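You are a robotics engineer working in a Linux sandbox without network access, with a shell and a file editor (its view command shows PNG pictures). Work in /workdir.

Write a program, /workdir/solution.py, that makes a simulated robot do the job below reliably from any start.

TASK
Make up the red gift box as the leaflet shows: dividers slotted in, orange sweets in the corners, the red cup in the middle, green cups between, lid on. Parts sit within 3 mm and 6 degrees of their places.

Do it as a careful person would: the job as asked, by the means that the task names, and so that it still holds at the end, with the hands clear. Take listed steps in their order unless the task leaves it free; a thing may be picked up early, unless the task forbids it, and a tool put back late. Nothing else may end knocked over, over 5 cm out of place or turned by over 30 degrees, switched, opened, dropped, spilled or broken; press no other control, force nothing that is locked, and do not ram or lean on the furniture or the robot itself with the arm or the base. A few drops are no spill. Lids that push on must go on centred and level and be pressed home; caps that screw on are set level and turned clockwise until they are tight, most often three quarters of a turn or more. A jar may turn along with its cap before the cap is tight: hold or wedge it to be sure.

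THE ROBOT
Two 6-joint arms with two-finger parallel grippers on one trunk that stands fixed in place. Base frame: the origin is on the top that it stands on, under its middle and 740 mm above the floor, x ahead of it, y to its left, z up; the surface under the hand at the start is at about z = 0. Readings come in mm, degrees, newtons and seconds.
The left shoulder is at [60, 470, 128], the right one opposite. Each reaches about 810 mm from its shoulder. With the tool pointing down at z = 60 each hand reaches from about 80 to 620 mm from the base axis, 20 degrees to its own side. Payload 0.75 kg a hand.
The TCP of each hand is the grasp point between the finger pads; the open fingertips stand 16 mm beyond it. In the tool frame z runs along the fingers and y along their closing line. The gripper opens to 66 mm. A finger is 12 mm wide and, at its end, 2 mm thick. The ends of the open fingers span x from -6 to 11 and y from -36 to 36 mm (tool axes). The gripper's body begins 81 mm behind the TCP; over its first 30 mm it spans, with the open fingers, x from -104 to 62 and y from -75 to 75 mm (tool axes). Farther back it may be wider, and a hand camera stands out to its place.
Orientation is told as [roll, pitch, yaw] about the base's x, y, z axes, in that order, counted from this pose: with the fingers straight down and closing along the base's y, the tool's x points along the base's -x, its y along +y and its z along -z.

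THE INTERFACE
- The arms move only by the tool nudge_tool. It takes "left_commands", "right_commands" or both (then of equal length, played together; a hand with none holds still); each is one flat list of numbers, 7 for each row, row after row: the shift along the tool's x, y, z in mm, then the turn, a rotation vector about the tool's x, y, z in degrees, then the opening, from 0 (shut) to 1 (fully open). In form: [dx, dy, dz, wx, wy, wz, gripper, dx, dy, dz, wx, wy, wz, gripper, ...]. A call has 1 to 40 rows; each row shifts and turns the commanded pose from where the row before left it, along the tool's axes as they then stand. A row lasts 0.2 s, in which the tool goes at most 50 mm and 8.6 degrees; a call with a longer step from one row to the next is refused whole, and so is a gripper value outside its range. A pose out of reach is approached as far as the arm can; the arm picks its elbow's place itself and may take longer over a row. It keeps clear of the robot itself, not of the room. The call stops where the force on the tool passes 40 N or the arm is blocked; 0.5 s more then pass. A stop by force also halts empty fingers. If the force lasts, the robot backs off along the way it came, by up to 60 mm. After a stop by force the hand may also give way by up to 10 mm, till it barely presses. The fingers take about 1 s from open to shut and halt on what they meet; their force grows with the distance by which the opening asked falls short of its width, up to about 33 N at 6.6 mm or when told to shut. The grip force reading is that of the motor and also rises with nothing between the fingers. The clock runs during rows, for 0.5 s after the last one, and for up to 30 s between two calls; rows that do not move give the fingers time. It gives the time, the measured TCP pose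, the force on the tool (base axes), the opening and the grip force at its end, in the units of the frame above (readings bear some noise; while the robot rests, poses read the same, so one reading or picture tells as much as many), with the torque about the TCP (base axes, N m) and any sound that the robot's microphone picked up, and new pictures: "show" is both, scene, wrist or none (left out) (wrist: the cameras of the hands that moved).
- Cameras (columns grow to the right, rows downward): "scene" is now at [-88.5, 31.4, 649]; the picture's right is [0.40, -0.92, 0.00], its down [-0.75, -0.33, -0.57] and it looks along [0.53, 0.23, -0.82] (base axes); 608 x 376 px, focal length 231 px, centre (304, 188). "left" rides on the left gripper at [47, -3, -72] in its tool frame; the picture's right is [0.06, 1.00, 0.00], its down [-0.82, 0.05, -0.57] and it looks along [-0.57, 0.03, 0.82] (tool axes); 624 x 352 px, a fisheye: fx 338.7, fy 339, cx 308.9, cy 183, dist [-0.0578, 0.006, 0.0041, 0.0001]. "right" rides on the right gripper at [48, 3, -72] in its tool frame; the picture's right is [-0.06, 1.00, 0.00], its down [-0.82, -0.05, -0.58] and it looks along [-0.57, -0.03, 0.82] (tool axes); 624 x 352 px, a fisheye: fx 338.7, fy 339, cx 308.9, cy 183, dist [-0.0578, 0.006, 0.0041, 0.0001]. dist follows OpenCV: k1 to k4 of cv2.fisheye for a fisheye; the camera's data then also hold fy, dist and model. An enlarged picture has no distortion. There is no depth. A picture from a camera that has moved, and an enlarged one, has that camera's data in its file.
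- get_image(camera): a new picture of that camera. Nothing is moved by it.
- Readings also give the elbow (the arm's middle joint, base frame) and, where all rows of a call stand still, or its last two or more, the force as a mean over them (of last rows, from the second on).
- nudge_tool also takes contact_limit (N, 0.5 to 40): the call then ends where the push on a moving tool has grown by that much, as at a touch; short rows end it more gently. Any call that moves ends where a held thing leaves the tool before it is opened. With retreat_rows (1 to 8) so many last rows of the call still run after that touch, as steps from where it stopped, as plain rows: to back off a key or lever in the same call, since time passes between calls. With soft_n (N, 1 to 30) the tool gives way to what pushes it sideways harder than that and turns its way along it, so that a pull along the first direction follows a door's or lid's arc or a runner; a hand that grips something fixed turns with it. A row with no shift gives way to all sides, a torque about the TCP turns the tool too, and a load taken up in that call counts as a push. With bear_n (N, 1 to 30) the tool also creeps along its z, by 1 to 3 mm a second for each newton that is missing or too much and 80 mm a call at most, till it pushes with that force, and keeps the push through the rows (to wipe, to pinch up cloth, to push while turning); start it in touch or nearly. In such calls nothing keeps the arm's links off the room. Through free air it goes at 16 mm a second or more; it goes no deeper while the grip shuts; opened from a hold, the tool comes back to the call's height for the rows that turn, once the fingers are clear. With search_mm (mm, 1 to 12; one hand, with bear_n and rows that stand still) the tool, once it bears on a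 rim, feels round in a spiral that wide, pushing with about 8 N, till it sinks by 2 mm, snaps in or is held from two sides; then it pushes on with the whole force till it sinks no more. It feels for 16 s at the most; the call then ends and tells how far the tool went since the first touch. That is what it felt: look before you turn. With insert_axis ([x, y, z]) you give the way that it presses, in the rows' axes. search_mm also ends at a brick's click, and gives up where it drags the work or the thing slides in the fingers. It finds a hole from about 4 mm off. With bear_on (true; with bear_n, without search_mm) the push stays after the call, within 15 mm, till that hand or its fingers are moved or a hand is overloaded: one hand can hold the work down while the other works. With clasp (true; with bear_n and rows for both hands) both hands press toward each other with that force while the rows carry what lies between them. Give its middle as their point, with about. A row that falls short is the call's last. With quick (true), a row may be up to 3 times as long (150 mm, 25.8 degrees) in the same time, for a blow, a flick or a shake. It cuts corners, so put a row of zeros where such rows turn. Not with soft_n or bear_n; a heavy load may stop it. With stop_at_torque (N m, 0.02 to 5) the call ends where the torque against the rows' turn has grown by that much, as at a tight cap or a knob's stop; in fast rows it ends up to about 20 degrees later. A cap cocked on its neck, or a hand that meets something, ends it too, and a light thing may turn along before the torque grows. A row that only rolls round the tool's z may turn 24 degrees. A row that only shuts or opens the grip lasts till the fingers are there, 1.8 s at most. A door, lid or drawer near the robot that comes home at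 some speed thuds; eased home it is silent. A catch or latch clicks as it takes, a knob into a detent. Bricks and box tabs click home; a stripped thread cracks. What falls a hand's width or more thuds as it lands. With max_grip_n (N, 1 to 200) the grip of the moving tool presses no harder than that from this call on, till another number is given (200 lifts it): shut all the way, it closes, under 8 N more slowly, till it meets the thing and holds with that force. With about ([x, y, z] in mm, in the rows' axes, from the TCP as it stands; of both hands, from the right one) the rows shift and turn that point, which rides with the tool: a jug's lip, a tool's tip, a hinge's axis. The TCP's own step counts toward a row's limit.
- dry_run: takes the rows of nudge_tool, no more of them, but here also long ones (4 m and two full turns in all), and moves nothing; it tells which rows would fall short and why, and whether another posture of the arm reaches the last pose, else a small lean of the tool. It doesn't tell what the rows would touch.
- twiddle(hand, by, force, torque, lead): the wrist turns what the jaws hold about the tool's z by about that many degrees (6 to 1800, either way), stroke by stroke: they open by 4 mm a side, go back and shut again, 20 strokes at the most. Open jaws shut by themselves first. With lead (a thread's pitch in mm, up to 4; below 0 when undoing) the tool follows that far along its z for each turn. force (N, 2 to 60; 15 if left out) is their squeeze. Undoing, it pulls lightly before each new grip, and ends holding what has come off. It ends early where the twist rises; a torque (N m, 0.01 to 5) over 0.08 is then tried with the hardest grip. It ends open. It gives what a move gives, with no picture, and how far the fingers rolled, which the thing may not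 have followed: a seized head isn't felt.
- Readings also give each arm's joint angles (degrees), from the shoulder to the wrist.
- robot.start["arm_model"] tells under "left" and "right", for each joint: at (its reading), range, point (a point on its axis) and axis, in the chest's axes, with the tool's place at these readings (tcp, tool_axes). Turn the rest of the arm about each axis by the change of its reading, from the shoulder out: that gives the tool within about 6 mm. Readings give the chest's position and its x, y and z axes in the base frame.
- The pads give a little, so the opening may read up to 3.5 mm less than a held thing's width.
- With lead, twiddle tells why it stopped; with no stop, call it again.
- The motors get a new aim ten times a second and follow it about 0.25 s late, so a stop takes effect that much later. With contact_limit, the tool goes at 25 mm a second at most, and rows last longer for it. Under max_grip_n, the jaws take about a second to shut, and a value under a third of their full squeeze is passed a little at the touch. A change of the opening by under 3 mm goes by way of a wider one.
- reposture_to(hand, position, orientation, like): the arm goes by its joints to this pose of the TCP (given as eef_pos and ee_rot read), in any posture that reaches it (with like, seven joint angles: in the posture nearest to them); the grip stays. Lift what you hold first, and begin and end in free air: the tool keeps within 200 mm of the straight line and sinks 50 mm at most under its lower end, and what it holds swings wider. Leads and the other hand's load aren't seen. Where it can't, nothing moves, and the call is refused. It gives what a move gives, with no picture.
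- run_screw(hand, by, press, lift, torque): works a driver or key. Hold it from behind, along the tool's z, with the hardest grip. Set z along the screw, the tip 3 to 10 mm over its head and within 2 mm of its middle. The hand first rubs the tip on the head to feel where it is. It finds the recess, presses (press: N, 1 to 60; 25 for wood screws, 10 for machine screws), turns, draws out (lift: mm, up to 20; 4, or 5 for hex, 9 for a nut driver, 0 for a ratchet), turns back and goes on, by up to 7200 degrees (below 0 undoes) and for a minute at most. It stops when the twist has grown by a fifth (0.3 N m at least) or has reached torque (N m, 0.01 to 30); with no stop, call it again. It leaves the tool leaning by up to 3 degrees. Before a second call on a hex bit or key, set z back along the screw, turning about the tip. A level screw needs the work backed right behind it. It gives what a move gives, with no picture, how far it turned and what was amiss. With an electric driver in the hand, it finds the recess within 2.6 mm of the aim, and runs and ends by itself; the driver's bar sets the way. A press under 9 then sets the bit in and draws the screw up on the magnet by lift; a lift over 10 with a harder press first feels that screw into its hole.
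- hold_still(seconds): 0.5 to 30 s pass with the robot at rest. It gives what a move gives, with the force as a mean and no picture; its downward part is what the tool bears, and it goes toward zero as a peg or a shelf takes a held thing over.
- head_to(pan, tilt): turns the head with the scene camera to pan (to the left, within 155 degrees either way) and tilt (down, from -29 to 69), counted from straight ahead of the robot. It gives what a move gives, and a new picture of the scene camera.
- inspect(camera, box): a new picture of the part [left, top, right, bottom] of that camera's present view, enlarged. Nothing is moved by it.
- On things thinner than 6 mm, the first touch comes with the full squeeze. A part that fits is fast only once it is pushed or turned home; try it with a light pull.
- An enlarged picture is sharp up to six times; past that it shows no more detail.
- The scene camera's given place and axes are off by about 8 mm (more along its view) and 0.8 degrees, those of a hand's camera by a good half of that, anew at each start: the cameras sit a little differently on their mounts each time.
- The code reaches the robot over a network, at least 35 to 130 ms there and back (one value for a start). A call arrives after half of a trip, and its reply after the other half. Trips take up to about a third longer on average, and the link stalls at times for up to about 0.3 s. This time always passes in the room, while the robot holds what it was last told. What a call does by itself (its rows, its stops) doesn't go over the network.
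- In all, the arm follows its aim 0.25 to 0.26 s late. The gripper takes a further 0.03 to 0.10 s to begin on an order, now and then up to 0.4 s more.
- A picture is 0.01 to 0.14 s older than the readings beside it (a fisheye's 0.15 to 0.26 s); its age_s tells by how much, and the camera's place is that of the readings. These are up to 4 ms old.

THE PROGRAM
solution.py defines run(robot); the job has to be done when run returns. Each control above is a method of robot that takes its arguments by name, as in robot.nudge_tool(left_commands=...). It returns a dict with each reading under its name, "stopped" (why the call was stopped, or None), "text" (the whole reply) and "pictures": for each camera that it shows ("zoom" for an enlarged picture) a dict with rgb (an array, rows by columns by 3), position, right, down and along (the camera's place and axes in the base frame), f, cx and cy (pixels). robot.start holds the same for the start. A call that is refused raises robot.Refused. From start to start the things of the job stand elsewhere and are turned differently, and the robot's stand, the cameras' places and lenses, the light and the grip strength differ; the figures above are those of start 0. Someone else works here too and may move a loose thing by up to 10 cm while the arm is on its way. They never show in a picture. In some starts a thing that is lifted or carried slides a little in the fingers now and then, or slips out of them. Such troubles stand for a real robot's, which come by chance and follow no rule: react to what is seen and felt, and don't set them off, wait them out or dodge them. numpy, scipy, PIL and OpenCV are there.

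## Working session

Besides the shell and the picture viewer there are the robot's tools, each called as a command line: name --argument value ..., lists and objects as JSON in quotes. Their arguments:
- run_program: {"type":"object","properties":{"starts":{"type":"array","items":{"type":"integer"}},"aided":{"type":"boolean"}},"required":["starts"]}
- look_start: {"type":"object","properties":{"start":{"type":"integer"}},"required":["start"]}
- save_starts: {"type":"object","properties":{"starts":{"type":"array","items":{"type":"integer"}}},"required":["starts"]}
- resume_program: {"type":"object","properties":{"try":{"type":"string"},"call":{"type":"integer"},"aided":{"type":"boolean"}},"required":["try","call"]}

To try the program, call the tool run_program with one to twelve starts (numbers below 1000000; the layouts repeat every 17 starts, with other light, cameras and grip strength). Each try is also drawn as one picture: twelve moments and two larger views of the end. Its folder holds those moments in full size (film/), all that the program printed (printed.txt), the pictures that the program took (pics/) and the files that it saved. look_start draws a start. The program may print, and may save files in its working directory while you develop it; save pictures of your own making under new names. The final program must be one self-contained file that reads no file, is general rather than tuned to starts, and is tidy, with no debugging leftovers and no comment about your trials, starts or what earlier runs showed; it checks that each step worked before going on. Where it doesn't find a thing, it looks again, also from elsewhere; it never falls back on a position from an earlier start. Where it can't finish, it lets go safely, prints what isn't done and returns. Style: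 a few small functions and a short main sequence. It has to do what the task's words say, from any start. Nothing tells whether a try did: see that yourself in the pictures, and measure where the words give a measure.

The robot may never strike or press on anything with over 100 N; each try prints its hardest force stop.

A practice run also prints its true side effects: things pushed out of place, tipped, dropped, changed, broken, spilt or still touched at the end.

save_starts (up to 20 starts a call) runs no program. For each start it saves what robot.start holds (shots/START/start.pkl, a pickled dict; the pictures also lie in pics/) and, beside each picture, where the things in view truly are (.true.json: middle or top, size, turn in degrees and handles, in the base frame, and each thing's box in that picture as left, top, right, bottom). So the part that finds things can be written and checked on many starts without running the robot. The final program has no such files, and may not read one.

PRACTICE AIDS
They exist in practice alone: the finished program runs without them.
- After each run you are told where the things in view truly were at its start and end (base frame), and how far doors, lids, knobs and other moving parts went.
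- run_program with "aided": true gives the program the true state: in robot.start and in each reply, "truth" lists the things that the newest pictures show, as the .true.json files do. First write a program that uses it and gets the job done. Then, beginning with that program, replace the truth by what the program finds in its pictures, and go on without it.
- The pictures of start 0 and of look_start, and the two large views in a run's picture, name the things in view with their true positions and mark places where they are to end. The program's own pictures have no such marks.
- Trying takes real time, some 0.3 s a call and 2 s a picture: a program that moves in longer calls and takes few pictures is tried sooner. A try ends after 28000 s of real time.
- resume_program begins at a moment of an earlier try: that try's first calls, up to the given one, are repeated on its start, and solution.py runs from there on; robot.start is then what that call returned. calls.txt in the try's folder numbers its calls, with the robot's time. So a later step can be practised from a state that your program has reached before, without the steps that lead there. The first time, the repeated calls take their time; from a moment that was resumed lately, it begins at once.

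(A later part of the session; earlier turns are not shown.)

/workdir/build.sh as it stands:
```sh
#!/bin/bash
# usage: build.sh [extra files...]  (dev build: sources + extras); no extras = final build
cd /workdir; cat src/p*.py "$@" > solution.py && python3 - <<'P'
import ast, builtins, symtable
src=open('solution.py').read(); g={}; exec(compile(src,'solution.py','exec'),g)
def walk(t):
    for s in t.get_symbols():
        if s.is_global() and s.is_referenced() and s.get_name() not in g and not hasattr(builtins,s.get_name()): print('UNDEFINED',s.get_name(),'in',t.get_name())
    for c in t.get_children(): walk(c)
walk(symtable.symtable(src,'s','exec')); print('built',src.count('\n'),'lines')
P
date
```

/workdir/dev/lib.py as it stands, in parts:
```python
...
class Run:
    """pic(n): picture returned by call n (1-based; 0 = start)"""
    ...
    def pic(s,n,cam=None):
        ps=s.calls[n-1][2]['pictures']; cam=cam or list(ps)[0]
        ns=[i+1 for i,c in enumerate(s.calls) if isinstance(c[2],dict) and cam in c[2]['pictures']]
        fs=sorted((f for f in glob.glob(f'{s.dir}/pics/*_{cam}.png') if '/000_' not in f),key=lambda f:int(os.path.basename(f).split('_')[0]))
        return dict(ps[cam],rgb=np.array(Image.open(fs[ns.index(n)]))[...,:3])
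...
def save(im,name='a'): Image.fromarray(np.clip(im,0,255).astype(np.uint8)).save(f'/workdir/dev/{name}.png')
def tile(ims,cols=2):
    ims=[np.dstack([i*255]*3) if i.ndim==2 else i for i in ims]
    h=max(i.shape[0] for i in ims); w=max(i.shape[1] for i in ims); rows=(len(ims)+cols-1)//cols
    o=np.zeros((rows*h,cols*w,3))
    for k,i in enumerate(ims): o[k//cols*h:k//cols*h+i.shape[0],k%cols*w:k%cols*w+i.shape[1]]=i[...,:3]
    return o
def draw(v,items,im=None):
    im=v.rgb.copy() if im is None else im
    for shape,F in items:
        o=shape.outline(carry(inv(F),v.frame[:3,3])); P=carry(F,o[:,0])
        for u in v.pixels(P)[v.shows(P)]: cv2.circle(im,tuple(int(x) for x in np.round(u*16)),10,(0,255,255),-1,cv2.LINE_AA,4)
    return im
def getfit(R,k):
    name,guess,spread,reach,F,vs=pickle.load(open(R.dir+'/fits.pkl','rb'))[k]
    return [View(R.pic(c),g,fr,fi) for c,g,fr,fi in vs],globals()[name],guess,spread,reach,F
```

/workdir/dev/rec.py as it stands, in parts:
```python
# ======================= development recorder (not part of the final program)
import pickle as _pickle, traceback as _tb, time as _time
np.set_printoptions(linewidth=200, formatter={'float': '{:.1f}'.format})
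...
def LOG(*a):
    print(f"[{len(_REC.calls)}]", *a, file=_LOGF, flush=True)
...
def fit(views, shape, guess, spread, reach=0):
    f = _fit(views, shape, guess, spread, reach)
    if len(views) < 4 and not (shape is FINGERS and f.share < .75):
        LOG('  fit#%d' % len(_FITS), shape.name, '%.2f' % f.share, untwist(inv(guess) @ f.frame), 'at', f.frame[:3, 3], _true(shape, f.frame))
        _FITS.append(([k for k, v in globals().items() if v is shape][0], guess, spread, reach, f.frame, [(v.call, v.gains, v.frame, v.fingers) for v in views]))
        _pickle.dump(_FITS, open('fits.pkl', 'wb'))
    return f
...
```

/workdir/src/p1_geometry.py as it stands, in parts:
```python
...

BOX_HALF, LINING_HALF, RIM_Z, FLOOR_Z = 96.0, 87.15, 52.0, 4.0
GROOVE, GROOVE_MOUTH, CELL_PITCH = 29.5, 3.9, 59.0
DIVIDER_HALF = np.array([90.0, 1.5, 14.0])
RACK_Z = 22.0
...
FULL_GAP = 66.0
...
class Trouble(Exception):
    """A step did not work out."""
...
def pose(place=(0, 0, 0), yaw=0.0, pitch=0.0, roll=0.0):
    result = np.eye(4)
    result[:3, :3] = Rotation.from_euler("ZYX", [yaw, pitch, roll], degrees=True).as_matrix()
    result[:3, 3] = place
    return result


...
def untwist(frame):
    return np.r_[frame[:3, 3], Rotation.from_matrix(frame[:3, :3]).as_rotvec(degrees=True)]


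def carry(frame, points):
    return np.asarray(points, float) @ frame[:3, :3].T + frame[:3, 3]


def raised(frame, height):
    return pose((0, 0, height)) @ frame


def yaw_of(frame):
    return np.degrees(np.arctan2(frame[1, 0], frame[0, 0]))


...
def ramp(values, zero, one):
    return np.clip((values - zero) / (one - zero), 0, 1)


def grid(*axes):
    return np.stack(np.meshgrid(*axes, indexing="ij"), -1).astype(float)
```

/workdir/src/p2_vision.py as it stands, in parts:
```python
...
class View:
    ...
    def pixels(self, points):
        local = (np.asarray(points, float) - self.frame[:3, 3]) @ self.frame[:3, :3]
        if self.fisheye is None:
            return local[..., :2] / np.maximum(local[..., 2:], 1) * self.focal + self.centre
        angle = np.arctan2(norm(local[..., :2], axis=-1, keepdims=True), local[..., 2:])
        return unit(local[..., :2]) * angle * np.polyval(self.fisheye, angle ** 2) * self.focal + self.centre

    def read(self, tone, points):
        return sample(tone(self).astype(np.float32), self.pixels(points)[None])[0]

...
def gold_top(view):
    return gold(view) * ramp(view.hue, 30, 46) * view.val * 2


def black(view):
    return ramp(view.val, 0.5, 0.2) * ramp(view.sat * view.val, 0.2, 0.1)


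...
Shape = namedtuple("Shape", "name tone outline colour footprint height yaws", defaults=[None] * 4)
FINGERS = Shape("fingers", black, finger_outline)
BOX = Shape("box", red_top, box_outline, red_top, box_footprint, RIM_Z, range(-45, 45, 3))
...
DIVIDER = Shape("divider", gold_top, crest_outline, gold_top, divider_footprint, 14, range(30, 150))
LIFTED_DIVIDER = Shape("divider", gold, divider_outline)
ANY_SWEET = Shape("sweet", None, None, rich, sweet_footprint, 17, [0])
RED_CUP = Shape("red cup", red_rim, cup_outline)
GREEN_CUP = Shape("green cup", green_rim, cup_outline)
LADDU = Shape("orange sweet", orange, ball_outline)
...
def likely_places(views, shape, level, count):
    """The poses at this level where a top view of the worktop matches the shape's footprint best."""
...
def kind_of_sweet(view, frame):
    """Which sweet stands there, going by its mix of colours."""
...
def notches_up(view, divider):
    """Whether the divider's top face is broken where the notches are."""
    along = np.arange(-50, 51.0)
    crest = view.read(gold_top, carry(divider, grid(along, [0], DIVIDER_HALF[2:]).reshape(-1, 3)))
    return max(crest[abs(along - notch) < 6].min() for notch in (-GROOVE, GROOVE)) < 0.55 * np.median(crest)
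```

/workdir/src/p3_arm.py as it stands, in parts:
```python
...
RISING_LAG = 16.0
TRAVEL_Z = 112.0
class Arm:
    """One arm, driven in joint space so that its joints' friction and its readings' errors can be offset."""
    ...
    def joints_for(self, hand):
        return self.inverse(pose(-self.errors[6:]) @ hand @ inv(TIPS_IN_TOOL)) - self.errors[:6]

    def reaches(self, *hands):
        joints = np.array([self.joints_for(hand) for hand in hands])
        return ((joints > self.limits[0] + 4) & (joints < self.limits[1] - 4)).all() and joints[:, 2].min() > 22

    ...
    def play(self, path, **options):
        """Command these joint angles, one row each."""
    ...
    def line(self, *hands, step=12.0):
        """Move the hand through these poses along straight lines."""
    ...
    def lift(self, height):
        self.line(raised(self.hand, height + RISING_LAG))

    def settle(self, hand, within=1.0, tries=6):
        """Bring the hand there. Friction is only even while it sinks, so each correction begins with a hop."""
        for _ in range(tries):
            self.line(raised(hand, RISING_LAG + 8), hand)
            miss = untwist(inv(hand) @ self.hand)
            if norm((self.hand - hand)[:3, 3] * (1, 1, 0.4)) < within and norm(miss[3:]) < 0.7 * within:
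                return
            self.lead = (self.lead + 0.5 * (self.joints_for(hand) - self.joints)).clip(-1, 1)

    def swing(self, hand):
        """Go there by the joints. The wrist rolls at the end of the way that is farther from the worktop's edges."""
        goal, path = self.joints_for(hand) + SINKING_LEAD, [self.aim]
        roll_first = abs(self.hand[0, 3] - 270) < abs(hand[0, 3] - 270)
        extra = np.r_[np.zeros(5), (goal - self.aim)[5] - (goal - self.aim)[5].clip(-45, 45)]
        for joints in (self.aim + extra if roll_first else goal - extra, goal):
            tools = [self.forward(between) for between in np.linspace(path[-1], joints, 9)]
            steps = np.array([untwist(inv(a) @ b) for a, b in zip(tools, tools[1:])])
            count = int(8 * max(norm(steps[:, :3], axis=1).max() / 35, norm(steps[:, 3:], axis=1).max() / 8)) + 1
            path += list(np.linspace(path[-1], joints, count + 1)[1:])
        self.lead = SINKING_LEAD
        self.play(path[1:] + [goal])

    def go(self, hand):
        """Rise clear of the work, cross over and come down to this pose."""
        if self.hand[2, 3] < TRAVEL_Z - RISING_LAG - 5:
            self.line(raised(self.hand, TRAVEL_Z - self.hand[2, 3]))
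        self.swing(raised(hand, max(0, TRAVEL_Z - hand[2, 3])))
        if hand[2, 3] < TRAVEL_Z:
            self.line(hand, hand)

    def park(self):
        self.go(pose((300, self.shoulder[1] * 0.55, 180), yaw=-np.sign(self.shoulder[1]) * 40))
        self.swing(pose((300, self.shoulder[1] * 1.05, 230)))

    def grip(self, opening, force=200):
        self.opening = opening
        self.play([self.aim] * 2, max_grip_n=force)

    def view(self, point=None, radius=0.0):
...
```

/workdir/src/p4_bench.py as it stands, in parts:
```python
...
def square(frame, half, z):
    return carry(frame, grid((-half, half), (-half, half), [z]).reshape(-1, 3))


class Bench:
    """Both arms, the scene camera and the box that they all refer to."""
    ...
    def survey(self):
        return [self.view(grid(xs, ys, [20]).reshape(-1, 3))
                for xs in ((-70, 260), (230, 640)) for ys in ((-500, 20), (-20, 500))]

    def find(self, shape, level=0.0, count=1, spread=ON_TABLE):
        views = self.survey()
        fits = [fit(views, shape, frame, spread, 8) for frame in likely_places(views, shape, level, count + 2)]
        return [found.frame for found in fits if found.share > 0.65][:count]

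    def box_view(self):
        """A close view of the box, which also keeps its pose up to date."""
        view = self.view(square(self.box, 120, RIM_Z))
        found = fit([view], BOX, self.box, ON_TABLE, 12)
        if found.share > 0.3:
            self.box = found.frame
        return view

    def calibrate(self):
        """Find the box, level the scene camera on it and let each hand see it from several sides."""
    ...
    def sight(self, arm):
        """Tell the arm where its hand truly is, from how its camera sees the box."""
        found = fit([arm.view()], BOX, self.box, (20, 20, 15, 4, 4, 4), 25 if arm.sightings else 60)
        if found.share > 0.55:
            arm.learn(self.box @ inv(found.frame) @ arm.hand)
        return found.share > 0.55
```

View /workdir/dev/a.png

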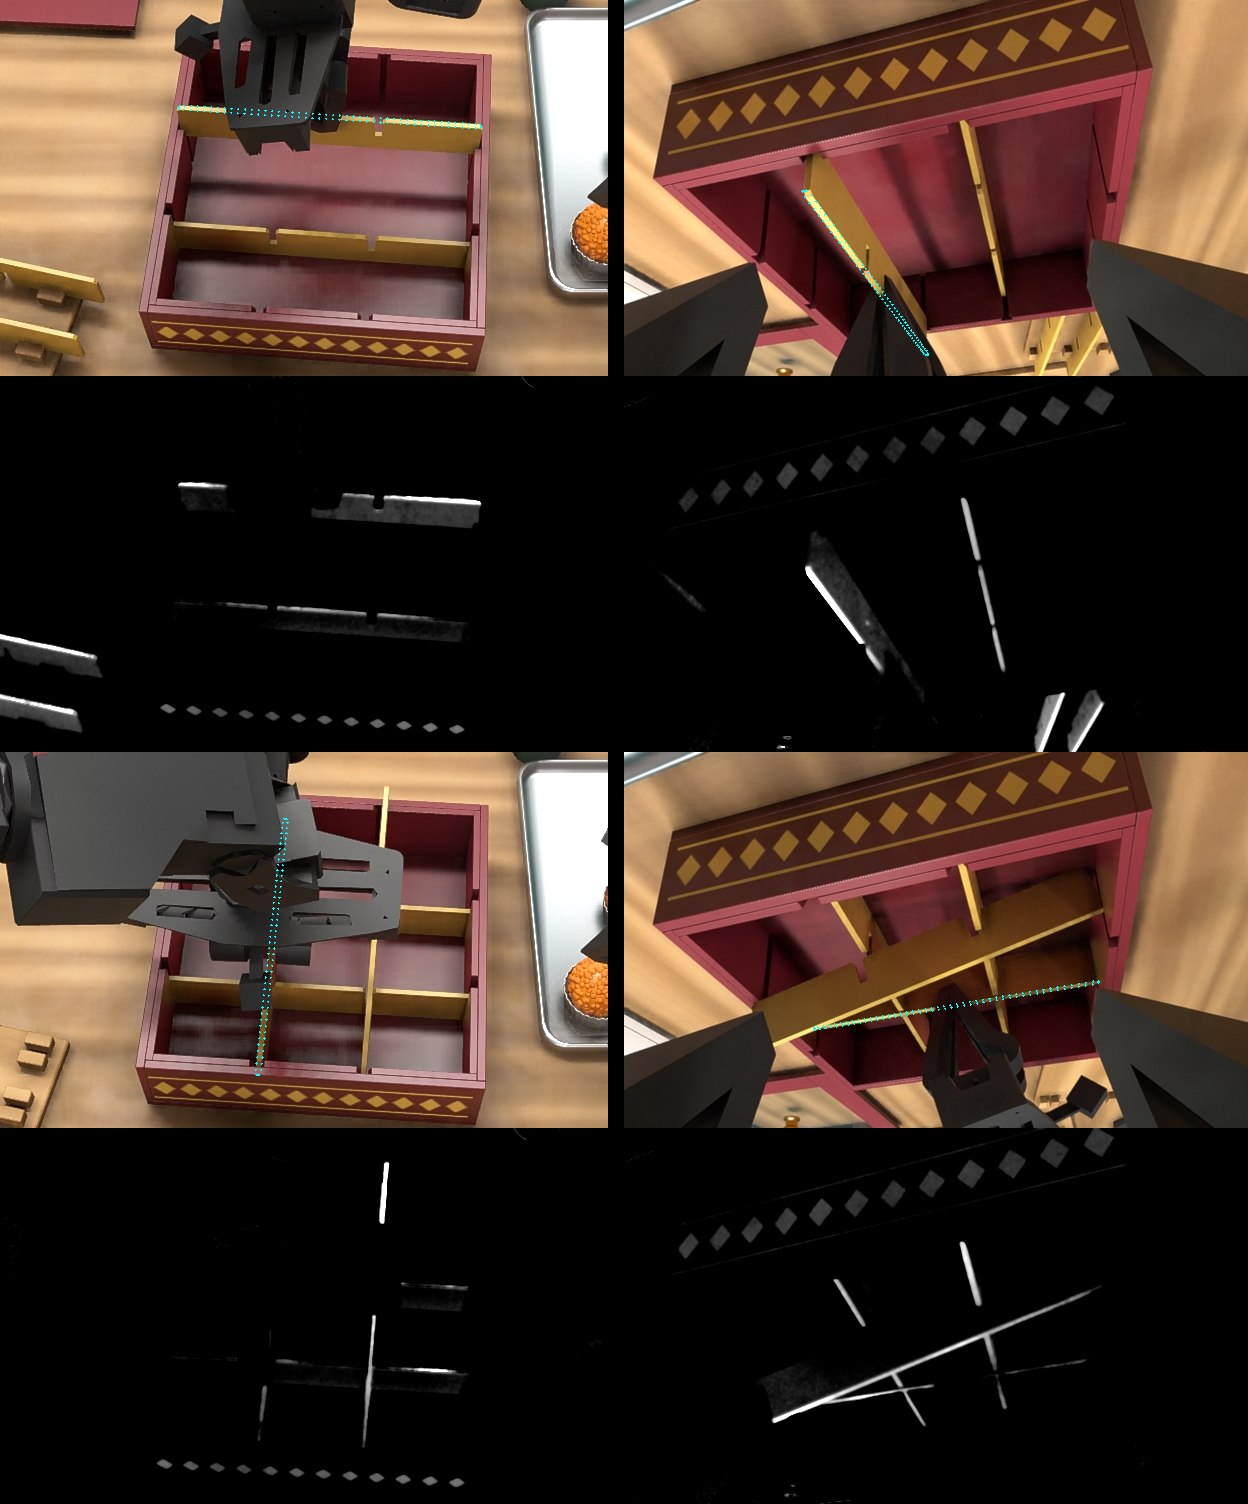

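```bash
cd /workdir && cat > dev/ed.py <<'E'
class F:
    def __init__(s,name): import glob; s.p=glob.glob(f'/workdir/src/{name}*')[0] if '/' not in name else name; s.t=open(s.p).read()
    def rep(s,a,b):
        assert s.t.count(a)==1,(s.t.count(a),a)
        s.t=s.t.replace(a,b); open(s.p,'w').write(s.t); return s
    def cut(s,a,b,new):
        i=s.t.index(a); j=s.t.index(b,i) if b else len(s.t); s.t=s.t[:i]+new+s.t[j:]; open(s.p,'w').write(s.t); return s
E
python3 - <<'E'
exec(open('dev/ed.py').read())
F('p1').rep("52.0, 4.0","52.0, 6.0")
f=F('p2')
f.rep('''def black(view):''','''def shaded_gold(view):
    return gold_top(view) + ramp(view.hue, 10, 28) * ramp(view.hue, 80, 68) * ramp(view.sat, 0.1, 0.2) * view.val * 2


def black(view):''')
f.rep('''ANY_SWEET =''','''SLOTTED_DIVIDER = Shape("divider", shaded_gold, crest_outline)
ANY_SWEET =''')
f=F('p3')
f.cut('    def settle(','    def swing(','''    def sink(self, depth):
        """Lower the hand straight down, keeping the lead that its command has now."""
        depths = np.linspace(0, depth, int(abs(depth) / 4) + 2)[1:]
        self.play([self.aim - self.joints + self.joints_for(raised(self.hand, -down)) for down in depths])

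    def is_at(self, hand, within):
        miss = carry(pose(yaw=-yaw_of(hand)), (self.hand - hand)[:3, 3])
        return (abs(miss) < within).all() and abs(untwist(inv(hand) @ self.hand)[3:]).max() < 0.5 * within[1]

    def settle(self, hand, within, tries=12):
        """Bring the hand there. Friction is only even while it sinks, so each correction begins with a hop."""
        for _ in range(tries):
            self.line(raised(hand, RISING_LAG + 8), hand)
            if self.is_at(hand, within):
                return
            self.lead = (self.lead + 0.5 * (self.joints_for(hand) - self.joints)).clip(-1, 1)

''')
E
cat > src/p5_dividers.py <<'E'

# ---------------------------------------------------------------- dividers

ROCKING = (0.05, 0.05, 5, 0.01, 4, 0.02)


def watch_box(bench):
    """Put the right hand's camera where it sees the box across a corner."""
    bench.right.go(bench.box @ pose(yaw=62) @ pose((-165, 0, 175), pitch=-35))
    bench.sight(bench.right)


def both_views(bench):
    """The box as the scene camera and the watching hand see it."""
    above = bench.box_view()
    aside = bench.right.view(carry(bench.box, (0, 0, RIM_Z)), 135)
    found = fit([aside], BOX, bench.box, (3, 3, 3, 0.5, 0.5, 0.5), 12)
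    if found.share > 0.3:
        aside.frame = bench.box @ inv(found.frame) @ aside.frame
    return [above, aside]


def end_offsets(divider, place):
    """How far the ends of a divider's lower edge are from where they would be at this place."""
    ends = DIVIDER_HALF * [(1, 0, -1), (-1, 0, -1)]
    return carry(inv(place) @ divider, ends) - ends


def take_divider(bench, divider):
    arm, hold = bench.left, pose((0, 0, -1), pitch=-15)
    divider = divider @ pose(yaw=180)
    arm.go(raised(divider @ hold, 50))
    found = fit([arm.view()], DIVIDER, divider, (8, 8, 1, 0.3, 0.3, 3), 40)
    if found.share < 0.6:
        raise Trouble("the divider is no longer where it was")
    arm.grip(22)
    arm.settle(found.frame @ hold, (2, 1, 2))
    arm.grip(0)
    held = inv(arm.hand) @ found.frame
    arm.lift(45)
    return held


def see_held(bench, held, shape, spread):
    found = fit(both_views(bench), shape, bench.left.hand @ held, spread, 20)
    if found.share < 0.25:
        raise Trouble("the divider is not in the fingers")
    return inv(bench.left.hand) @ found.frame


def line_up(bench, held, slot):
    """Hold the divider just over its grooves."""
    for _ in range(4):
        held = see_held(bench, held, LIFTED_DIVIDER, (6, 6, 6, 1, 4, 3))
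        above = raised(bench.box @ slot, RIM_Z - FLOOR_Z + 3.5)
        if (abs(end_offsets(bench.left.hand @ held, above)) < (0.6, 1.4, 2.5)).all():
            break
        bench.left.settle(above @ inv(held), (0.45, 0.8, 1.5))
    return held


def slot_divider(bench, held, slot):
    """Slide the held divider down its grooves. An end that catches tips it: then draw it out and begin again."""
    arm = bench.left
    arm.go(raised(bench.box @ slot, 60) @ inv(held))
    for _ in range(8):
        held = line_up(bench, held, slot)
        for height in (39, 29, 12, -2):
            arm.sink((arm.hand @ held - slot)[2, 3] - height)
            held = see_held(bench, held, SLOTTED_DIVIDER, ROCKING)
            ends = end_offsets(arm.hand @ held, bench.box @ slot)[:, 2]
            if np.ptp(ends) > 8:
                break
        if ends.max() < 10:
            arm.grip(14)
            arm.lift(60)
            arm.grip(FULL_GAP)
            return
        arm.lift(58 - ends.min())
    raise Trouble("the divider does not go into its grooves")

E
cat > src/p6_sweets.py <<'E'

# ---------------------------------------------------------------- sweets

LEAN = 22.0
SWEET_FORCE = 10
UPRIGHT = (0.01, 0.01, 0.01)
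FINGER_POINTS = np.array([(x * (5 + 0.3 * up), y * (31 + 0.5 * up), up)
                          for up in range(0, 70, 10) for x in (-1, 1) for y in (-1, 1)])
BODY_POINTS = np.array([(x, y * half, z) for x, half, z in ((104, 35, 97), (65, 35, 97), (30, 75, 97), (-30, 75, 97),
                                                           (-62, 15, 82), (104, 35, 160), (0, 40, 240))
                        for y in (-1, 0, 1)])


def sweet_hold(kind, yaw, lean):
    """The hand's pose on a sweet that stands at the origin."""
    return pose((0, 0, 18 if kind is LADDU else 21), yaw, lean)


def loose_sweets(bench):
    """The kind and pose of each sweet outside the box, the clearest first."""
    views, sweets = bench.survey(), []
    for frame in likely_places(views, ANY_SWEET, 2, 45):
        view = min(views, key=lambda view: abs(view.pixels(frame[:3, 3]) / view.size - 0.5).max())
        kind = kind_of_sweet(view, frame)
        if kind and abs((inv(bench.box) @ frame)[:2, 3]).max() > BOX_HALF + 10:
            found = fit([view], kind, frame, (8, 8, 1, *UPRIGHT), 10)
            if found.share > (0.25 if kind is GREEN_CUP else 0.52):
                sweets.append((found.share, kind, found.frame))
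    return [sweet[1:] for sweet in sorted(sweets, key=lambda sweet: -sweet[0])]


def clearance(bench, points, others):
    """How near these points come to the box, the other sweets, the camera's mast and the arms' bases."""
    posts = [(0, 0, 45, 700), *((*arm.shoulder[:2], 115, 200) for arm in bench.arms),
             *((*other[:2, 3], 23, 42) for other in others)]
    gaps = [np.maximum(norm(points[:, :2] - (x, y), axis=1) - radius, points[:, 2] - top) for x, y, radius, top in posts]
    gaps.append(np.maximum(abs(carry(inv(bench.box), points)[:, :2]).max(1) - BOX_HALF, points[:, 2] - RIM_Z))
    return np.min(gaps)


def best_grasp(bench, arm, kind, sweet, others, leans):
    """The hand pose with the most room round it, and its score. The hand's body is kept over the work."""
    work = np.vstack([square(bench.box, BOX_HALF, 0), [(120, -300, 0), (120, 300, 0), (400, -250, 0)]])
    work = cv2.convexHull(work[:, :2].astype(np.float32))
    best = (-np.inf, None)
    for yaw, lean in grid(range(0, 360, 15), leans).reshape(-1, 2):
        hand = sweet @ sweet_hold(kind, yaw, lean)
        if arm.reaches(hand, raised(hand, TRAVEL_Z - 20)):
            body = carry(hand, BODY_POINTS)
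            room = clearance(bench, np.vstack([carry(hand, FINGER_POINTS), body]), others)
            beyond = np.mean([max(0, -cv2.pointPolygonTest(work, point[:2].tolist(), True)) for point in body])
            score = min(room, 14) - 0.1 * beyond - 0.01 * abs(arm.joints_for(hand)[5])
            best = max(best, (score, hand), key=lambda option: option[0])
    return best


def cell_hand(arm, kind, box, cell):
    """The hand's pose on a sweet in this cell: fingers on a diagonal, leaning away from the walls."""
    hands = [box @ cell @ sweet_hold(kind, yaw, LEAN) for yaw in (45, 135, 225, 315)
             if carry(pose(yaw=-yaw), cell[:3, 3])[0] <= -0.5 * norm(cell[:2, 3])]
    hands = [hand for hand in hands if arm.reaches(hand, raised(hand, TRAVEL_Z - 25))]
    return min(hands, key=lambda hand: abs(arm.joints_for(hand)[5]), default=None)


def take_sweet(arm, kind, sweet, hand):
    arm.go(raised(hand, 45))
    found = fit([arm.view()], kind, sweet, (10, 10, 3, *UPRIGHT), 45)
    if found.share > 0.4:
        found = fit([arm.view(carry(found.frame, (0, 0, 22)), 32)], kind, found.frame, (3, 3, 3, *UPRIGHT), 10)
    if found.share < 0.2:
        raise Trouble(f"the {kind.name} is no longer where it was")
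    arm.grip(56)
    arm.settle(found.frame @ inv(sweet) @ hand, (1.2, 1.5, 1.5))
    arm.grip(0, SWEET_FORCE)
    if not 30 < arm.gap < 46:
        raise Trouble(f"the fingers missed the {kind.name}")
    held = inv(arm.hand) @ found.frame
    held[1, 3] = 0
    return held


def let_go(arm):
    arm.grip(arm.gap + 5.5)
    arm.lift(50)
    arm.grip(FULL_GAP)


def set_in_cell(bench, arm, kind, held, cell):
    hand = cell_hand(arm, kind, bench.box, cell)
    arm.go(raised(hand, 58))
    view = arm.view()
    box = fit([view], BOX, bench.box, (5, 5, 4, 0.7, 0.7, 1), 25)
    sweet = fit([view], kind, arm.hand @ held, (3, 1, 3, *UPRIGHT), 12)
    if box.share < 0.4 or sweet.share < 0.3:
        raise Trouble(f"the {kind.name} and its cell are not both in sight")
    held = inv(arm.hand) @ sweet.frame
    hand = box.frame @ inv(bench.box) @ hand
    hand[:3, 3] += (box.frame @ cell - hand @ held)[:3, 3]
    arm.settle(raised(hand, 34), (2, 2, 3))
    for _ in range(4):
        arm.settle(raised(hand, 7), (0.8, 0.8, 2))
        arm.sink(arm.hand[2, 3] - hand[2, 3] + 1)
        if arm.is_at(hand, (1.3, 1.3, 3)):
            break
    let_go(arm)
    view = arm.view()
    box = fit([view], BOX, box.frame, (5, 5, 4, 0.7, 0.7, 1), 15)
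    fit([view], kind, box.frame @ cell, (4, 4, 1, *UPRIGHT), 15)


def relay_spot(bench, others):
    """A free place on the worktop between the robot and the box, within reach of both hands."""
    spots = grid(range(100, 200, 10), range(-40, 110, 10), [0]).reshape(-1, 3)
    return pose(max(spots, key=lambda spot: min(clearance(bench, spot[None], others), 70) - 0.1 * abs(spot[1])))


def put_sweet(bench, kind, cell):
    for _ in range(3):
        for arm in bench.arms:
            arm.park()
        bench.box_view()
        sweets = loose_sweets(bench)
        options = []
        for sweet in (frame for its_kind, frame in sweets if its_kind is kind):
            others = [frame for _, frame in sweets if frame is not sweet]
            for arm in bench.arms:
                if cell_hand(arm, kind, bench.box, cell) is not None:
                    options.append((*best_grasp(bench, arm, kind, sweet, others, [LEAN]), arm, sweet, others, True))
                score, hand = best_grasp(bench, arm, kind, sweet, others, [0, LEAN])
                options.append((score - 6, hand, arm, sweet, others, False))
        _, hand, arm, sweet, others, direct = max(options, key=lambda option: option[0])
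        held = take_sweet(arm, kind, sweet, hand)
        if direct:
            return set_in_cell(bench, arm, kind, held, cell)
        spot = relay_spot(bench, others)
        _, down = best_grasp(bench, arm, kind, spot, others, [np.degrees(np.arccos(min(1, hand[2, 2])))])
        down[2, 3] -= (down @ held)[2, 3]
        arm.go(raised(down, 12))
        arm.sink(arm.hand[2, 3] - down[2, 3] + 1)
        let_go(arm)

E
cat > dev/x4.py <<'E'
def run(robot):
    b=Bench(robot); b.calibrate(); LOG('box',untwist(b.box),'errors',b.left.errors,b.right.errors)
    ds=b.find(DIVIDER,RACK_Z,4); v=b.view(np.vstack([square(d,100,0) for d in ds]))
    ds.sort(key=lambda d:not notches_up(v,d)); LOG([notches_up(v,d) for d in ds])
    watch_box(b)
    for d,(yaw,off) in zip(ds,((-90,-1),(-90,1),(0,-1),(0,1))):
        held=take_divider(b,d); slot=pose(yaw=yaw)@pose((0,off*GROOVE,FLOOR_Z+14))
        slot_divider(b,held,slot)
        end_offsets(fit(both_views(b), SLOTTED_DIVIDER, b.box@slot, (0.05, 1, 6, 0.01, 4, .5), 20).frame, b.box@slot)
    LOG('DIVIDERS DONE')
    for kind,i,j in ((RED_CUP,0,0),(GREEN_CUP,1,0),(GREEN_CUP,0,-1),(LADDU,1,1),(LADDU,-1,-1)):
        LOG('SWEET',kind.name,i,j); put_sweet(b,kind,pose((i*CELL_PITCH,j*CELL_PITCH,FLOOR_Z)))
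    b.right.park(); b.left.park(); b.box_view()
E
python3 - <<'E'
exec(open('dev/ed.py').read())
F('p3').cut('    def park(','    def grip(','''    def park(self):
        """Get out of the scene camera's and the other arm's way."""
        home = pose((300, self.shoulder[1] * 1.05, 230))
        if norm((self.hand - home)[:3, 3]) > 50:
            self.go(pose((260, self.shoulder[1] * 0.5, 200), yaw=-np.sign(self.shoulder[1]) * 45))
            self.swing(home)

''')
f=F('dev/rec.py')
f.rep("    if len(views) < 4 and not (shape is FINGERS and f.share < .75):\n        LOG(","    quiet = shape is FINGERS or _sys._getframe(1).f_code.co_name in ('loose_sweets', 'both_views', 'box_view')\n    if len(views) < 4:\n        if not quiet or (shape is BOX and f.share < .4): LOG(")
f.rep("import pickle as _pickle,","import sys as _sys, pickle as _pickle,")
f.t+='''_grip = Arm.grip
def _grip2(s, o, *a):
    _grip(s, o, *a)
    if o == 0: LOG('    grip', s.side, s.gap)
Arm.grip = _grip2
if 'loose_sweets' in globals():
    _ls = loose_sweets
    def loose_sweets(*a):
        r = _ls(*a); LOG('  sweets', *['%s%d,%d' % (x[0].name[0], *x[1][:2, 3]) for x in r]); return r
'''
f.rep('_grip = Arm','_grip =  Arm')
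E
./build.sh dev/x4.py dev/rec.py
```

```text
UNDEFINED up in top
UNDEFINED x in top
UNDEFINED y in top
UNDEFINED half in top
UNDEFINED z in top
built 974 lines
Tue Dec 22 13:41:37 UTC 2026
```

run_program --starts '[26,29]' --aided true

```text
start 26: the program ran to its end; ended at 585 s after 438 calls; force stops 0; side effects: none; picture: runs/017_start26/film.png
truly, at the start (base frame, mm): 
truly, at the end (base frame, mm): red gift box middle [257.0, -1.0, 26.0], turned -96.0 degrees; gold divider middle [286.0, -4.0, 20.0], turned -96.0 degrees; gold divider middle [227.0, 1.0, 20.0], turned -96.0 degrees; gold divider middle [259.0, 28.0, 20.0], turned -6.0 degrees; gold divider middle [253.0, -30.0, 20.0], turned -6.0 degrees; orange laddu middle [325.0, 56.0, 25.0], turned -156.0 degrees; orange laddu middle [453.0, -426.0, 19.0], turned 67.0 degrees; orange laddu middle [110.0, -101.0, 19.0], turned -178.0 degrees; orange laddu middle [193.0, -53.0, 25.0], turned 13.0 degrees; cup of fried rings middle [318.0, -6.0, 22.0], turned -21.0 degrees; cup of fried rings middle [313.0, -310.0, 20.0], turned -35.0 degrees; cup of fried rings middle [441.0, -146.0, 16.0], turned 175.0 degrees; cup of fried rings middle [252.0, -58.0, 22.0], turned -48.0 degrees; cup of fried coils middle [257.0, -2.0, 22.0], turned 81.0 degrees; window lid middle [507.0, 224.0, 17.0], turned -93.0 degrees; brass barrel middle [335.0, -465.0, 57.0], turned -90.0 degrees

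start 29: the program ran to its end; ended at 95 s after 66 calls; force stops 0; side effects: gb divider1 is still touched; picture: runs/017_start29/film.png
truly, at the start (base frame, mm): 
truly, at the end (base frame, mm): red gift box middle [318.0, 9.0, 26.0], turned 94.0 degrees; gold divider middle [115.0, 222.0, 22.0], turned -78.0 degrees; gold divider middle [289.0, 7.0, 48.0], turned -86.0 degrees; gold divider middle [186.0, 237.0, 22.0], turned -78.0 degrees; gold divider middle [221.0, 245.0, 22.0], turned -78.0 degrees; orange laddu middle [230.0, -162.0, 23.0], turned -161.0 degrees; orange laddu middle [242.0, -243.0, 23.0], turned 144.0 degrees; orange laddu middle [136.0, -300.0, 19.0], turned -44.0 degrees; orange laddu middle [306.0, -162.0, 23.0], turned -122.0 degrees; cup of fried rings middle [379.0, -160.0, 20.0], turned 92.0 degrees; cup of fried rings middle [145.0, -136.0, 16.0], turned 100.0 degrees; cup of fried rings middle [109.0, 25.0, 16.0], turned 63.0 degrees; cup of fried rings middle [387.0, -226.0, 20.0], turned 66.0 degrees; cup of fried coils middle [343.0, -299.0, 20.0], turned 18.0 degrees; window lid middle [485.0, 236.0, 17.0], turned -94.0 degrees; square steel tray middle [315.0, -234.0, 6.0], turned -83.0 degrees
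CRASH ile "solution.py", line 712, in see_held
    raise Trouble("the divider is not in the fingers")
<run_path>.Trouble: the divider is not in the fingers
```

```bash
cd /workdir && grep -v "fit.*divider" runs/017_start26/log.txt | tail -n +11 | cut -c1-200
```

```text
[39] [np.True_, np.True_, np.False_, np.False_]
[41]   fit#15 box 0.81 [1.0 0.9 0.9 -0.1 -0.2 -0.0] at [283.5 8.6 0.9] 
[47]     settle 2 [0.8 -0.0 -0.0] at [174.9 235.9 21.2]
[48]     grip left 2.1
[54]     ends [-2.8 0.8 10.3] [-2.8 2.3 10.7]
[58]     settle 4 [0.3 -0.2 -0.6] at [253.8 9.8 67.0]
[60]     ends [0.3 0.3 -0.4] [0.3 0.3 -0.9]
[63]     ends [0.8 0.1 40.7] [0.8 0.7 40.3]
[66]     ends [0.6 0.1 30.4] [0.6 0.6 30.1]
[69]     ends [0.7 -0.2 13.7] [0.7 0.8 12.0]
[72]     ends [1.0 0.2 1.0] [1.0 0.8 -0.5]
[77]     ends [-0.3 2.3 -4.0] [-0.3 0.6 -0.3]
[83]     settle 1 [0.1 -1.2 1.3] at [136.9 244.9 21.1]
[84]     grip left 2.1
[90]     ends [-0.3 0.4 6.9] [-0.3 1.9 8.1]
[96]     settle 6 [0.0 0.1 -0.9] at [312.1 4.3 68.4]
[98]     ends [0.1 0.3 -3.2] [0.1 0.5 -0.4]
[105]     settle 7 [0.5 -0.2 0.3] at [311.9 4.7 69.3]
[107]     ends [0.3 1.4 0.2] [0.3 0.2 0.1]
[119]     settle 12 [-0.1 -0.1 -0.8] at [311.5 4.9 69.5]
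[121]     ends [0.3 0.1 0.1] [0.3 -0.7 -0.7]
[124]     ends [0.1 0.6 40.6] [0.1 -0.1 40.1]
[127]     ends [0.5 0.9 29.1] [0.5 0.5 28.9]
[130]     ends [0.8 0.7 12.5] [0.8 0.5 12.6]
[133]     ends [1.2 0.9 -0.0] [1.2 0.8 -0.1]
[138]     ends [0.1 -0.2 1.0] [0.1 0.6 -0.5]
[146]     settle 3 [-0.5 0.4 0.6] at [240.6 222.0 21.1]
[147]     grip left 2.0
[153]     ends [0.6 0.1 6.6] [0.6 1.0 7.7]
[165]     settle 12 [-0.3 -0.6 2.5] at [282.2 -21.2 68.6]
[167]     ends [1.1 -0.9 1.9] [1.1 -2.0 2.3]
[174]     settle 7 [-0.4 -0.6 0.1] at [280.9 -20.3 69.0]
[176]     ends [-0.3 -0.9 0.1] [-0.3 -0.2 0.4]
[179]     ends [0.3 -0.8 44.0] [0.3 -1.1 43.5]
[182]     ends [0.2 -0.1 28.9] [0.2 -0.0 27.4]
[185]     ends [0.1 0.3 12.9] [0.1 0.0 11.3]
[188]     ends [0.3 0.0 -0.6] [0.3 -0.3 -0.2]
[193]     ends [-0.0 -0.6 -0.2] [-0.0 -0.8 0.3]
[200]     settle 2 [0.5 -0.6 1.7] at [201.7 233.5 21.1]
[201]     grip left 2.2
[207]     ends [0.5 -3.2 9.9] [0.5 -3.3 10.3]
[212]     settle 5 [-0.4 0.3 -0.6] at [284.2 37.5 68.2]
[214]     ends [0.2 0.4 -0.2] [0.2 0.8 -0.6]
[217]     ends [1.6 -0.2 43.1] [1.6 -0.1 41.9]
[220]     ends [0.9 0.3 27.5] [0.9 0.7 26.4]
[223]     ends [0.7 -0.1 13.4] [0.7 0.1 12.3]
[226]     ends [0.8 -0.1 -0.2] [0.8 0.1 0.0]
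[231]     ends [-0.0 -0.5 -0.0] [-0.0 -0.2 0.1]
[231] DIVIDERS DONE
[231] SWEET red cup 0 0
[241]   sweets g80,-285 o129,-100 r408,-311 o261,-164 g333,-310 o324,-194 o472,-424 g396,-221 g455,-144
[244]   fit#124 red cup 1.00 [-4.7 -0.1 -1.8 -0.0 -0.0 -0.0] at [403.4 -311.2 0.1] 
[245]   fit#125 red cup 0.40 [-0.1 0.0 -0.3 -0.0 0.0 -0.0] at [403.2 -311.2 -0.2] 
[247]     settle 1 [1.2 0.2 0.8] at [403.2 -311.2 20.8]
[248]     grip right 40.6
[252]   fit#126 box 0.98 [-0.3 -0.5 -0.8 -0.2 0.5 -0.1] at [282.0 7.0 -0.8] 
[252]   fit#127 red cup 0.96 [0.9 -0.1 -0.1 0.0 0.0 0.0] at [279.8 10.0 55.2] 
[264]     settle 12 [-1.6 -2.1 -8.8] at [282.0 6.8 59.4]
[267]     settle 3 [-0.4 0.1 0.1] at [282.0 6.8 32.4]
[272]   fit#128 box 0.98 [-0.2 -0.2 0.5 -0.0 -0.0 0.0] at [281.8 6.9 -0.3] true 262 7 26 y-95 t0
[272]   fit#129 red cup 0.53 [-1.1 -1.4 -1.2 -0.0 -0.0 -0.0] at [280.7 5.6 4.5] true 261 5 22 y81 t0
[272] SWEET green cup 1 0
[280]   sweets g80,-285 o129,-100 o261,-164 g333,-310 o324,-194 o472,-424 g396,-222 g455,-144
[283]   fit#140 green cup 1.00 [1.9 -1.9 -1.8 0.0 -0.0 -0.0] at [398.4 -223.9 0.1] true 380 -223 20 y-106 t0
[284]   fit#141 green cup 0.43 [-0.3 -0.2 2.2 0.0 0.0 -0.0] at [398.1 -224.1 2.3] true 380 -223 20 y-106 t0
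[288]     settle 3 [0.8 -0.7 1.2] at [398.1 -224.1 23.3]
[289]     grip right 40.8
[293]   fit#142 box 0.93 [0.4 -1.8 -0.5 -0.1 -0.2 -0.2] at [282.4 5.5 -0.5] true 262 7 26 y-95 t0
[293]   fit#143 green cup 0.81 [-0.1 0.7 -1.3 -0.0 -0.0 -0.0] at [342.8 -1.0 62.2] true 323 0 81 y-20 t1
[294]     settle 1 [1.9 -0.9 -1.8] at [342.2 0.9 61.0]
[298]     settle 4 [0.1 -0.6 -0.1] at [342.2 0.9 34.0]
[303]   fit#144 box 0.90 [-0.9 -1.8 -0.1 0.1 -0.1 -0.4] at [281.4 3.8 -0.6] true 261 5 26 y-95 t0
[303]   fit#145 green cup 0.58 [1.9 -0.2 -0.5 0.0 0.0 -0.0] at [342.0 -2.1 5.3] true 321 0 22 y-21 t0
[303] SWEET green cup 0 -1
[311]   sweets g80,-285 o129,-100 o261,-164 g333,-310 o324,-194 o472,-424 g455,-144
[314]   fit#155 green cup 1.00 [-1.4 1.5 -4.6 -0.0 0.0 -0.0] at [79.4 -283.8 -2.9] true 61 -286 16 y-43 t0
[315]   fit#156 green cup 0.45 [-0.0 0.2 2.5 -0.0 -0.0 0.0] at [79.4 -283.6 -0.4] true 61 -286 16 y-43 t0
[318]     settle 2 [0.0 1.7 -1.2] at [79.4 -283.6 20.6]
[319]     grip right 40.9
[323]   fit#157 box 0.93 [-0.3 -0.2 -0.4 0.3 0.3 -0.2] at [280.9 5.4 -0.4] true 261 5 26 y-95 t0
[323]   fit#158 green cup 0.85 [-0.1 -0.2 -1.9 0.0 0.0 -0.0] at [277.3 -53.3 62.1] true 257 -53 81 y-48 t0
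[324]     settle 1 [1.5 0.1 -1.2] at [275.7 -53.2 59.0]
[333]     settle 9 [0.3 -0.6 -1.4] at [275.7 -53.2 32.0]
[336]     settle 2 [0.3 -0.1 -1.3] at [275.7 -53.2 32.0]
[341]   fit#159 box 0.94 [0.2 0.0 0.3 0.0 0.0 0.0] at [281.1 5.4 -0.1] true 261 5 26 y-95 t0
[341]   fit#160 green cup 0.65 [0.3 2.3 -0.4 -0.0 0.0 -0.0] at [276.1 -51.1 5.2] true 256 -52 22 y-48 t0
[341] SWEET orange sweet 1 1
[349]   sweets o129,-100 o261,-164 g333,-310 o324,-194 o472,-424 g455,-144
[352]   fit#169 orange sweet 0.78 [-3.2 1.2 -0.4 -0.0 -0.0 -0.0] at [258.4 -162.9 1.6] true 240 -164 23 y90 t0
[353]   fit#170 orange sweet 0.47 [0.1 -0.1 0.2 0.0 0.0 -0.0] at [258.5 -163.0 1.7] true 240 -164 23 y90 t0
[357]     settle 3 [-0.1 -0.8 -0.6] at [258.5 -163.0 19.7]
[358]     grip right 40.9
[362]   fit#171 box 0.79 [0.7 -1.8 0.2 -0.0 0.0 0.1] at [281.8 3.8 0.2] true 261 5 26 y-95 t0
[362]   fit#172 orange sweet 0.81 [0.2 -0.6 1.2 0.0 0.0 0.0] at [345.7 59.0 65.7] true 325 60 85 y-155 t1
[363]     settle 1 [0.0 0.0 -1.6] at [346.0 57.4 54.6]
[372]     settle 9 [-0.3 -0.3 1.1] at [346.0 57.4 27.6]
[376]     settle 3 [-0.1 -1.0 -0.6] at [346.0 57.4 27.6]
[384]     settle 7 [-0.0 0.2 1.5] at [346.0 57.4 27.6]
[390]     settle 5 [0.5 0.6 1.7] at [346.0 57.4 27.6]
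[395]   fit#173 box 0.90 [-3.4 -6.0 0.2 0.1 -0.1 -0.4] at [277.9 -1.9 0.5] true 257 -1 26 y-96 t0
[395]   fit#174 orange sweet 0.82 [3.6 4.1 0.1 -0.0 0.0 0.0] at [346.2 54.9 6.7] true 325 56 25 y-156 t0
[395] SWEET orange sweet -1 -1
[403]   sweets o129,-100 g333,-310 o324,-194 o472,-424 g455,-144
[406]   fit#182 orange sweet 0.78 [-3.4 0.2 -0.3 -0.0 -0.0 -0.0] at [320.7 -194.0 1.6] true 302 -194 23 y55 t0
[407]   fit#183 orange sweet 0.45 [0.1 0.3 -0.2 -0.0 0.0 -0.0] at [320.8 -193.7 1.4] true 302 -194 23 y55 t0
[412]     settle 4 [0.3 -0.3 0.8] at [320.8 -193.7 19.4]
[413]     grip right 40.6
[417]   fit#184 box 0.81 [-0.2 0.2 -0.2 0.0 -0.1 -0.1] at [277.3 0.0 -0.2] true 257 -1 26 y-96 t0
[417]   fit#185 orange sweet 0.86 [-0.1 -0.6 0.7 0.0 -0.0 0.0] at [217.0 -56.1 66.5] true 196 -57 87 y19 t1
[420]     settle 3 [0.5 -0.8 0.5] at [212.0 -53.5 54.5]
[422]     settle 2 [0.3 -0.2 -0.2] at [212.0 -53.5 27.5]
[424]     settle 1 [-0.1 -0.6 -1.8] at [212.0 -53.5 27.5]
[427]     settle 2 [-0.2 -0.5 0.7] at [212.0 -53.5 27.5]
[429]     settle 1 [0.5 -0.6 -0.5] at [212.0 -53.5 27.5]
[434]   fit#186 box 1.00 [0.2 -0.3 -0.4 -0.0 0.0 -0.0] at [277.5 -0.2 -0.6] true 257 -1 26 y-96 t0
[434]   fit#187 orange sweet 0.83 [0.6 1.5 -0.2 -0.0 0.0 -0.0] at [213.7 -51.7 5.1] true 193 -53 25 y13 t0
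[438] real 505 cpu 23
```

```bash
cd /workdir && tail -n 22 runs/017_start29/log.txt | head -12 | cut -c1-200; cat > dev/t12.py <<'E'
exec(open('/workdir/dev/lib.py').read())
Arm.restart=lambda s:None
R=Run('017_start26'); a=Arm(R,'right')
for e in (272,303,341,395,434):
    o=[]
    for n in range(e-5,e): a.read(R.calls[n-1][2]); o.append(np.r_[a.hand[:3,3],a.gap])
    print(round(yaw_of(a.hand)),*(np.array(o)-o[0])[1:])
for n in range(250,268): a.read(R.calls[n-1][2]) if n!=252 else 0; print(a.hand[:3,3],end=' ')
print(a.joints)
ims=[]
for k in (127,172,174,160):
    vs,sh,g,sp,re,F=getfit(R,k); B=getfit(R,k-1)[-1]; ims+=[draw(vs[0],[(sh,F),(BOX,B)])]
ims.append(R.pic(438)['rgb'])
R=Run('017_start29'); vs,sh,g,sp,re,F=getfit(R,-1); ims+=[draw(vs[1],[(sh,F)])[:376]]
save(tile(ims))
E
python3 dev/t12.py
```

```text
[47]     settle 2 [0.7 0.5 -0.1] at [151.5 223.8 21.0]
[48]     grip left 2.2
[54]   fit#19 divider 0.77 [1.7 0.3 0.2 0.0 -0.6 -0.7] at [291.9 -0.5 80.1] true 292 8 79 y-87 t1
[54]     ends [1.0 2.1 10.7] [1.0 4.7 10.4]
[58]     settle 4 [-0.1 0.1 0.4] at [288.4 3.2 67.0]
[60]   fit#22 divider 0.78 [-0.1 -0.1 -0.2 -0.1 -0.0 -0.0] at [288.3 0.4 69.7] true 288 9 69 y-86 t1
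[60]     ends [0.0 -0.0 0.1] [0.0 -0.3 0.3]
[63]   fit#25 divider 0.58 [0.0 0.0 0.4 -0.0 -0.9 0.0] at [288.7 -0.2 63.4] true 289 8 63 y-86 t1
[63]     ends [0.9 0.2 45.3] [0.9 0.3 41.5]
[66]   fit#28 divider 0.15 [0.0 -0.0 -20.0 0.0 -2.8 -0.0] at [289.4 -1.6 28.1] true 289 7 48 y-86 t10
[66] Traceback (most recent call last):
  File "solution.py", line 933, in run
132 [ 0.  -0.6 -5.9  0. ] [ 0.5 -0.3 -6.1  3.5] [ 0.1 -3.9 39.4  5.9] [-0.1 -3.  42.8 25.5]
-136 [ 0.4  1.5 -7.9  0. ] [ 0.3  2.  -8.   5.6] [-1.5 -0.5 39.1  5.9] [-1.6 -0.6 41.3 24.7]
41 [ 0.5  0.7 -2.8  0. ] [ 0.6  0.3 -3.   3.9] [ 0.3 -1.2 47.8  6.1] [-0.5 -0.5 48.8 24.9]
-137 [ 0.5  0.5 -6.3  0. ] [ 0.9  0.5 -6.2  2.1] [-1.  -3.3 37.9  5.7] [-0.9 -3.2 40.1 24.7]
41 [ 0.4  1.4 -1.1 -0.6] [ 0.3  1.1 -1.1  0.8] [-1.2 -2.7 47.3  4.7] [-0.8 -1.7 48.8 25.5]
[263.4   7.5 113.4] [263.8   7.9  80.5] [263.8   7.9  80.5] [266.1   3.3  51.1] [266.7   4.7  60. ] [267.2   5.7  59. ] [266.7   1.8  52.3] [267.3   2.6  55.6] [267.4   3.3  56.8] [266.2   3.4  56.3] [267.4   3.8  59.3] [267.4   4.6  60.5] [265.8   3.8  54.7] [266.4   3.8  57.7] [265.1   2.7  55.7] [266.    6.1  39.2] [266.4   5.9  39.7] [266.5   5.1  37.6] [ 75.1 -28.7  36.9 -20.5  96.2 -56.9]
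```

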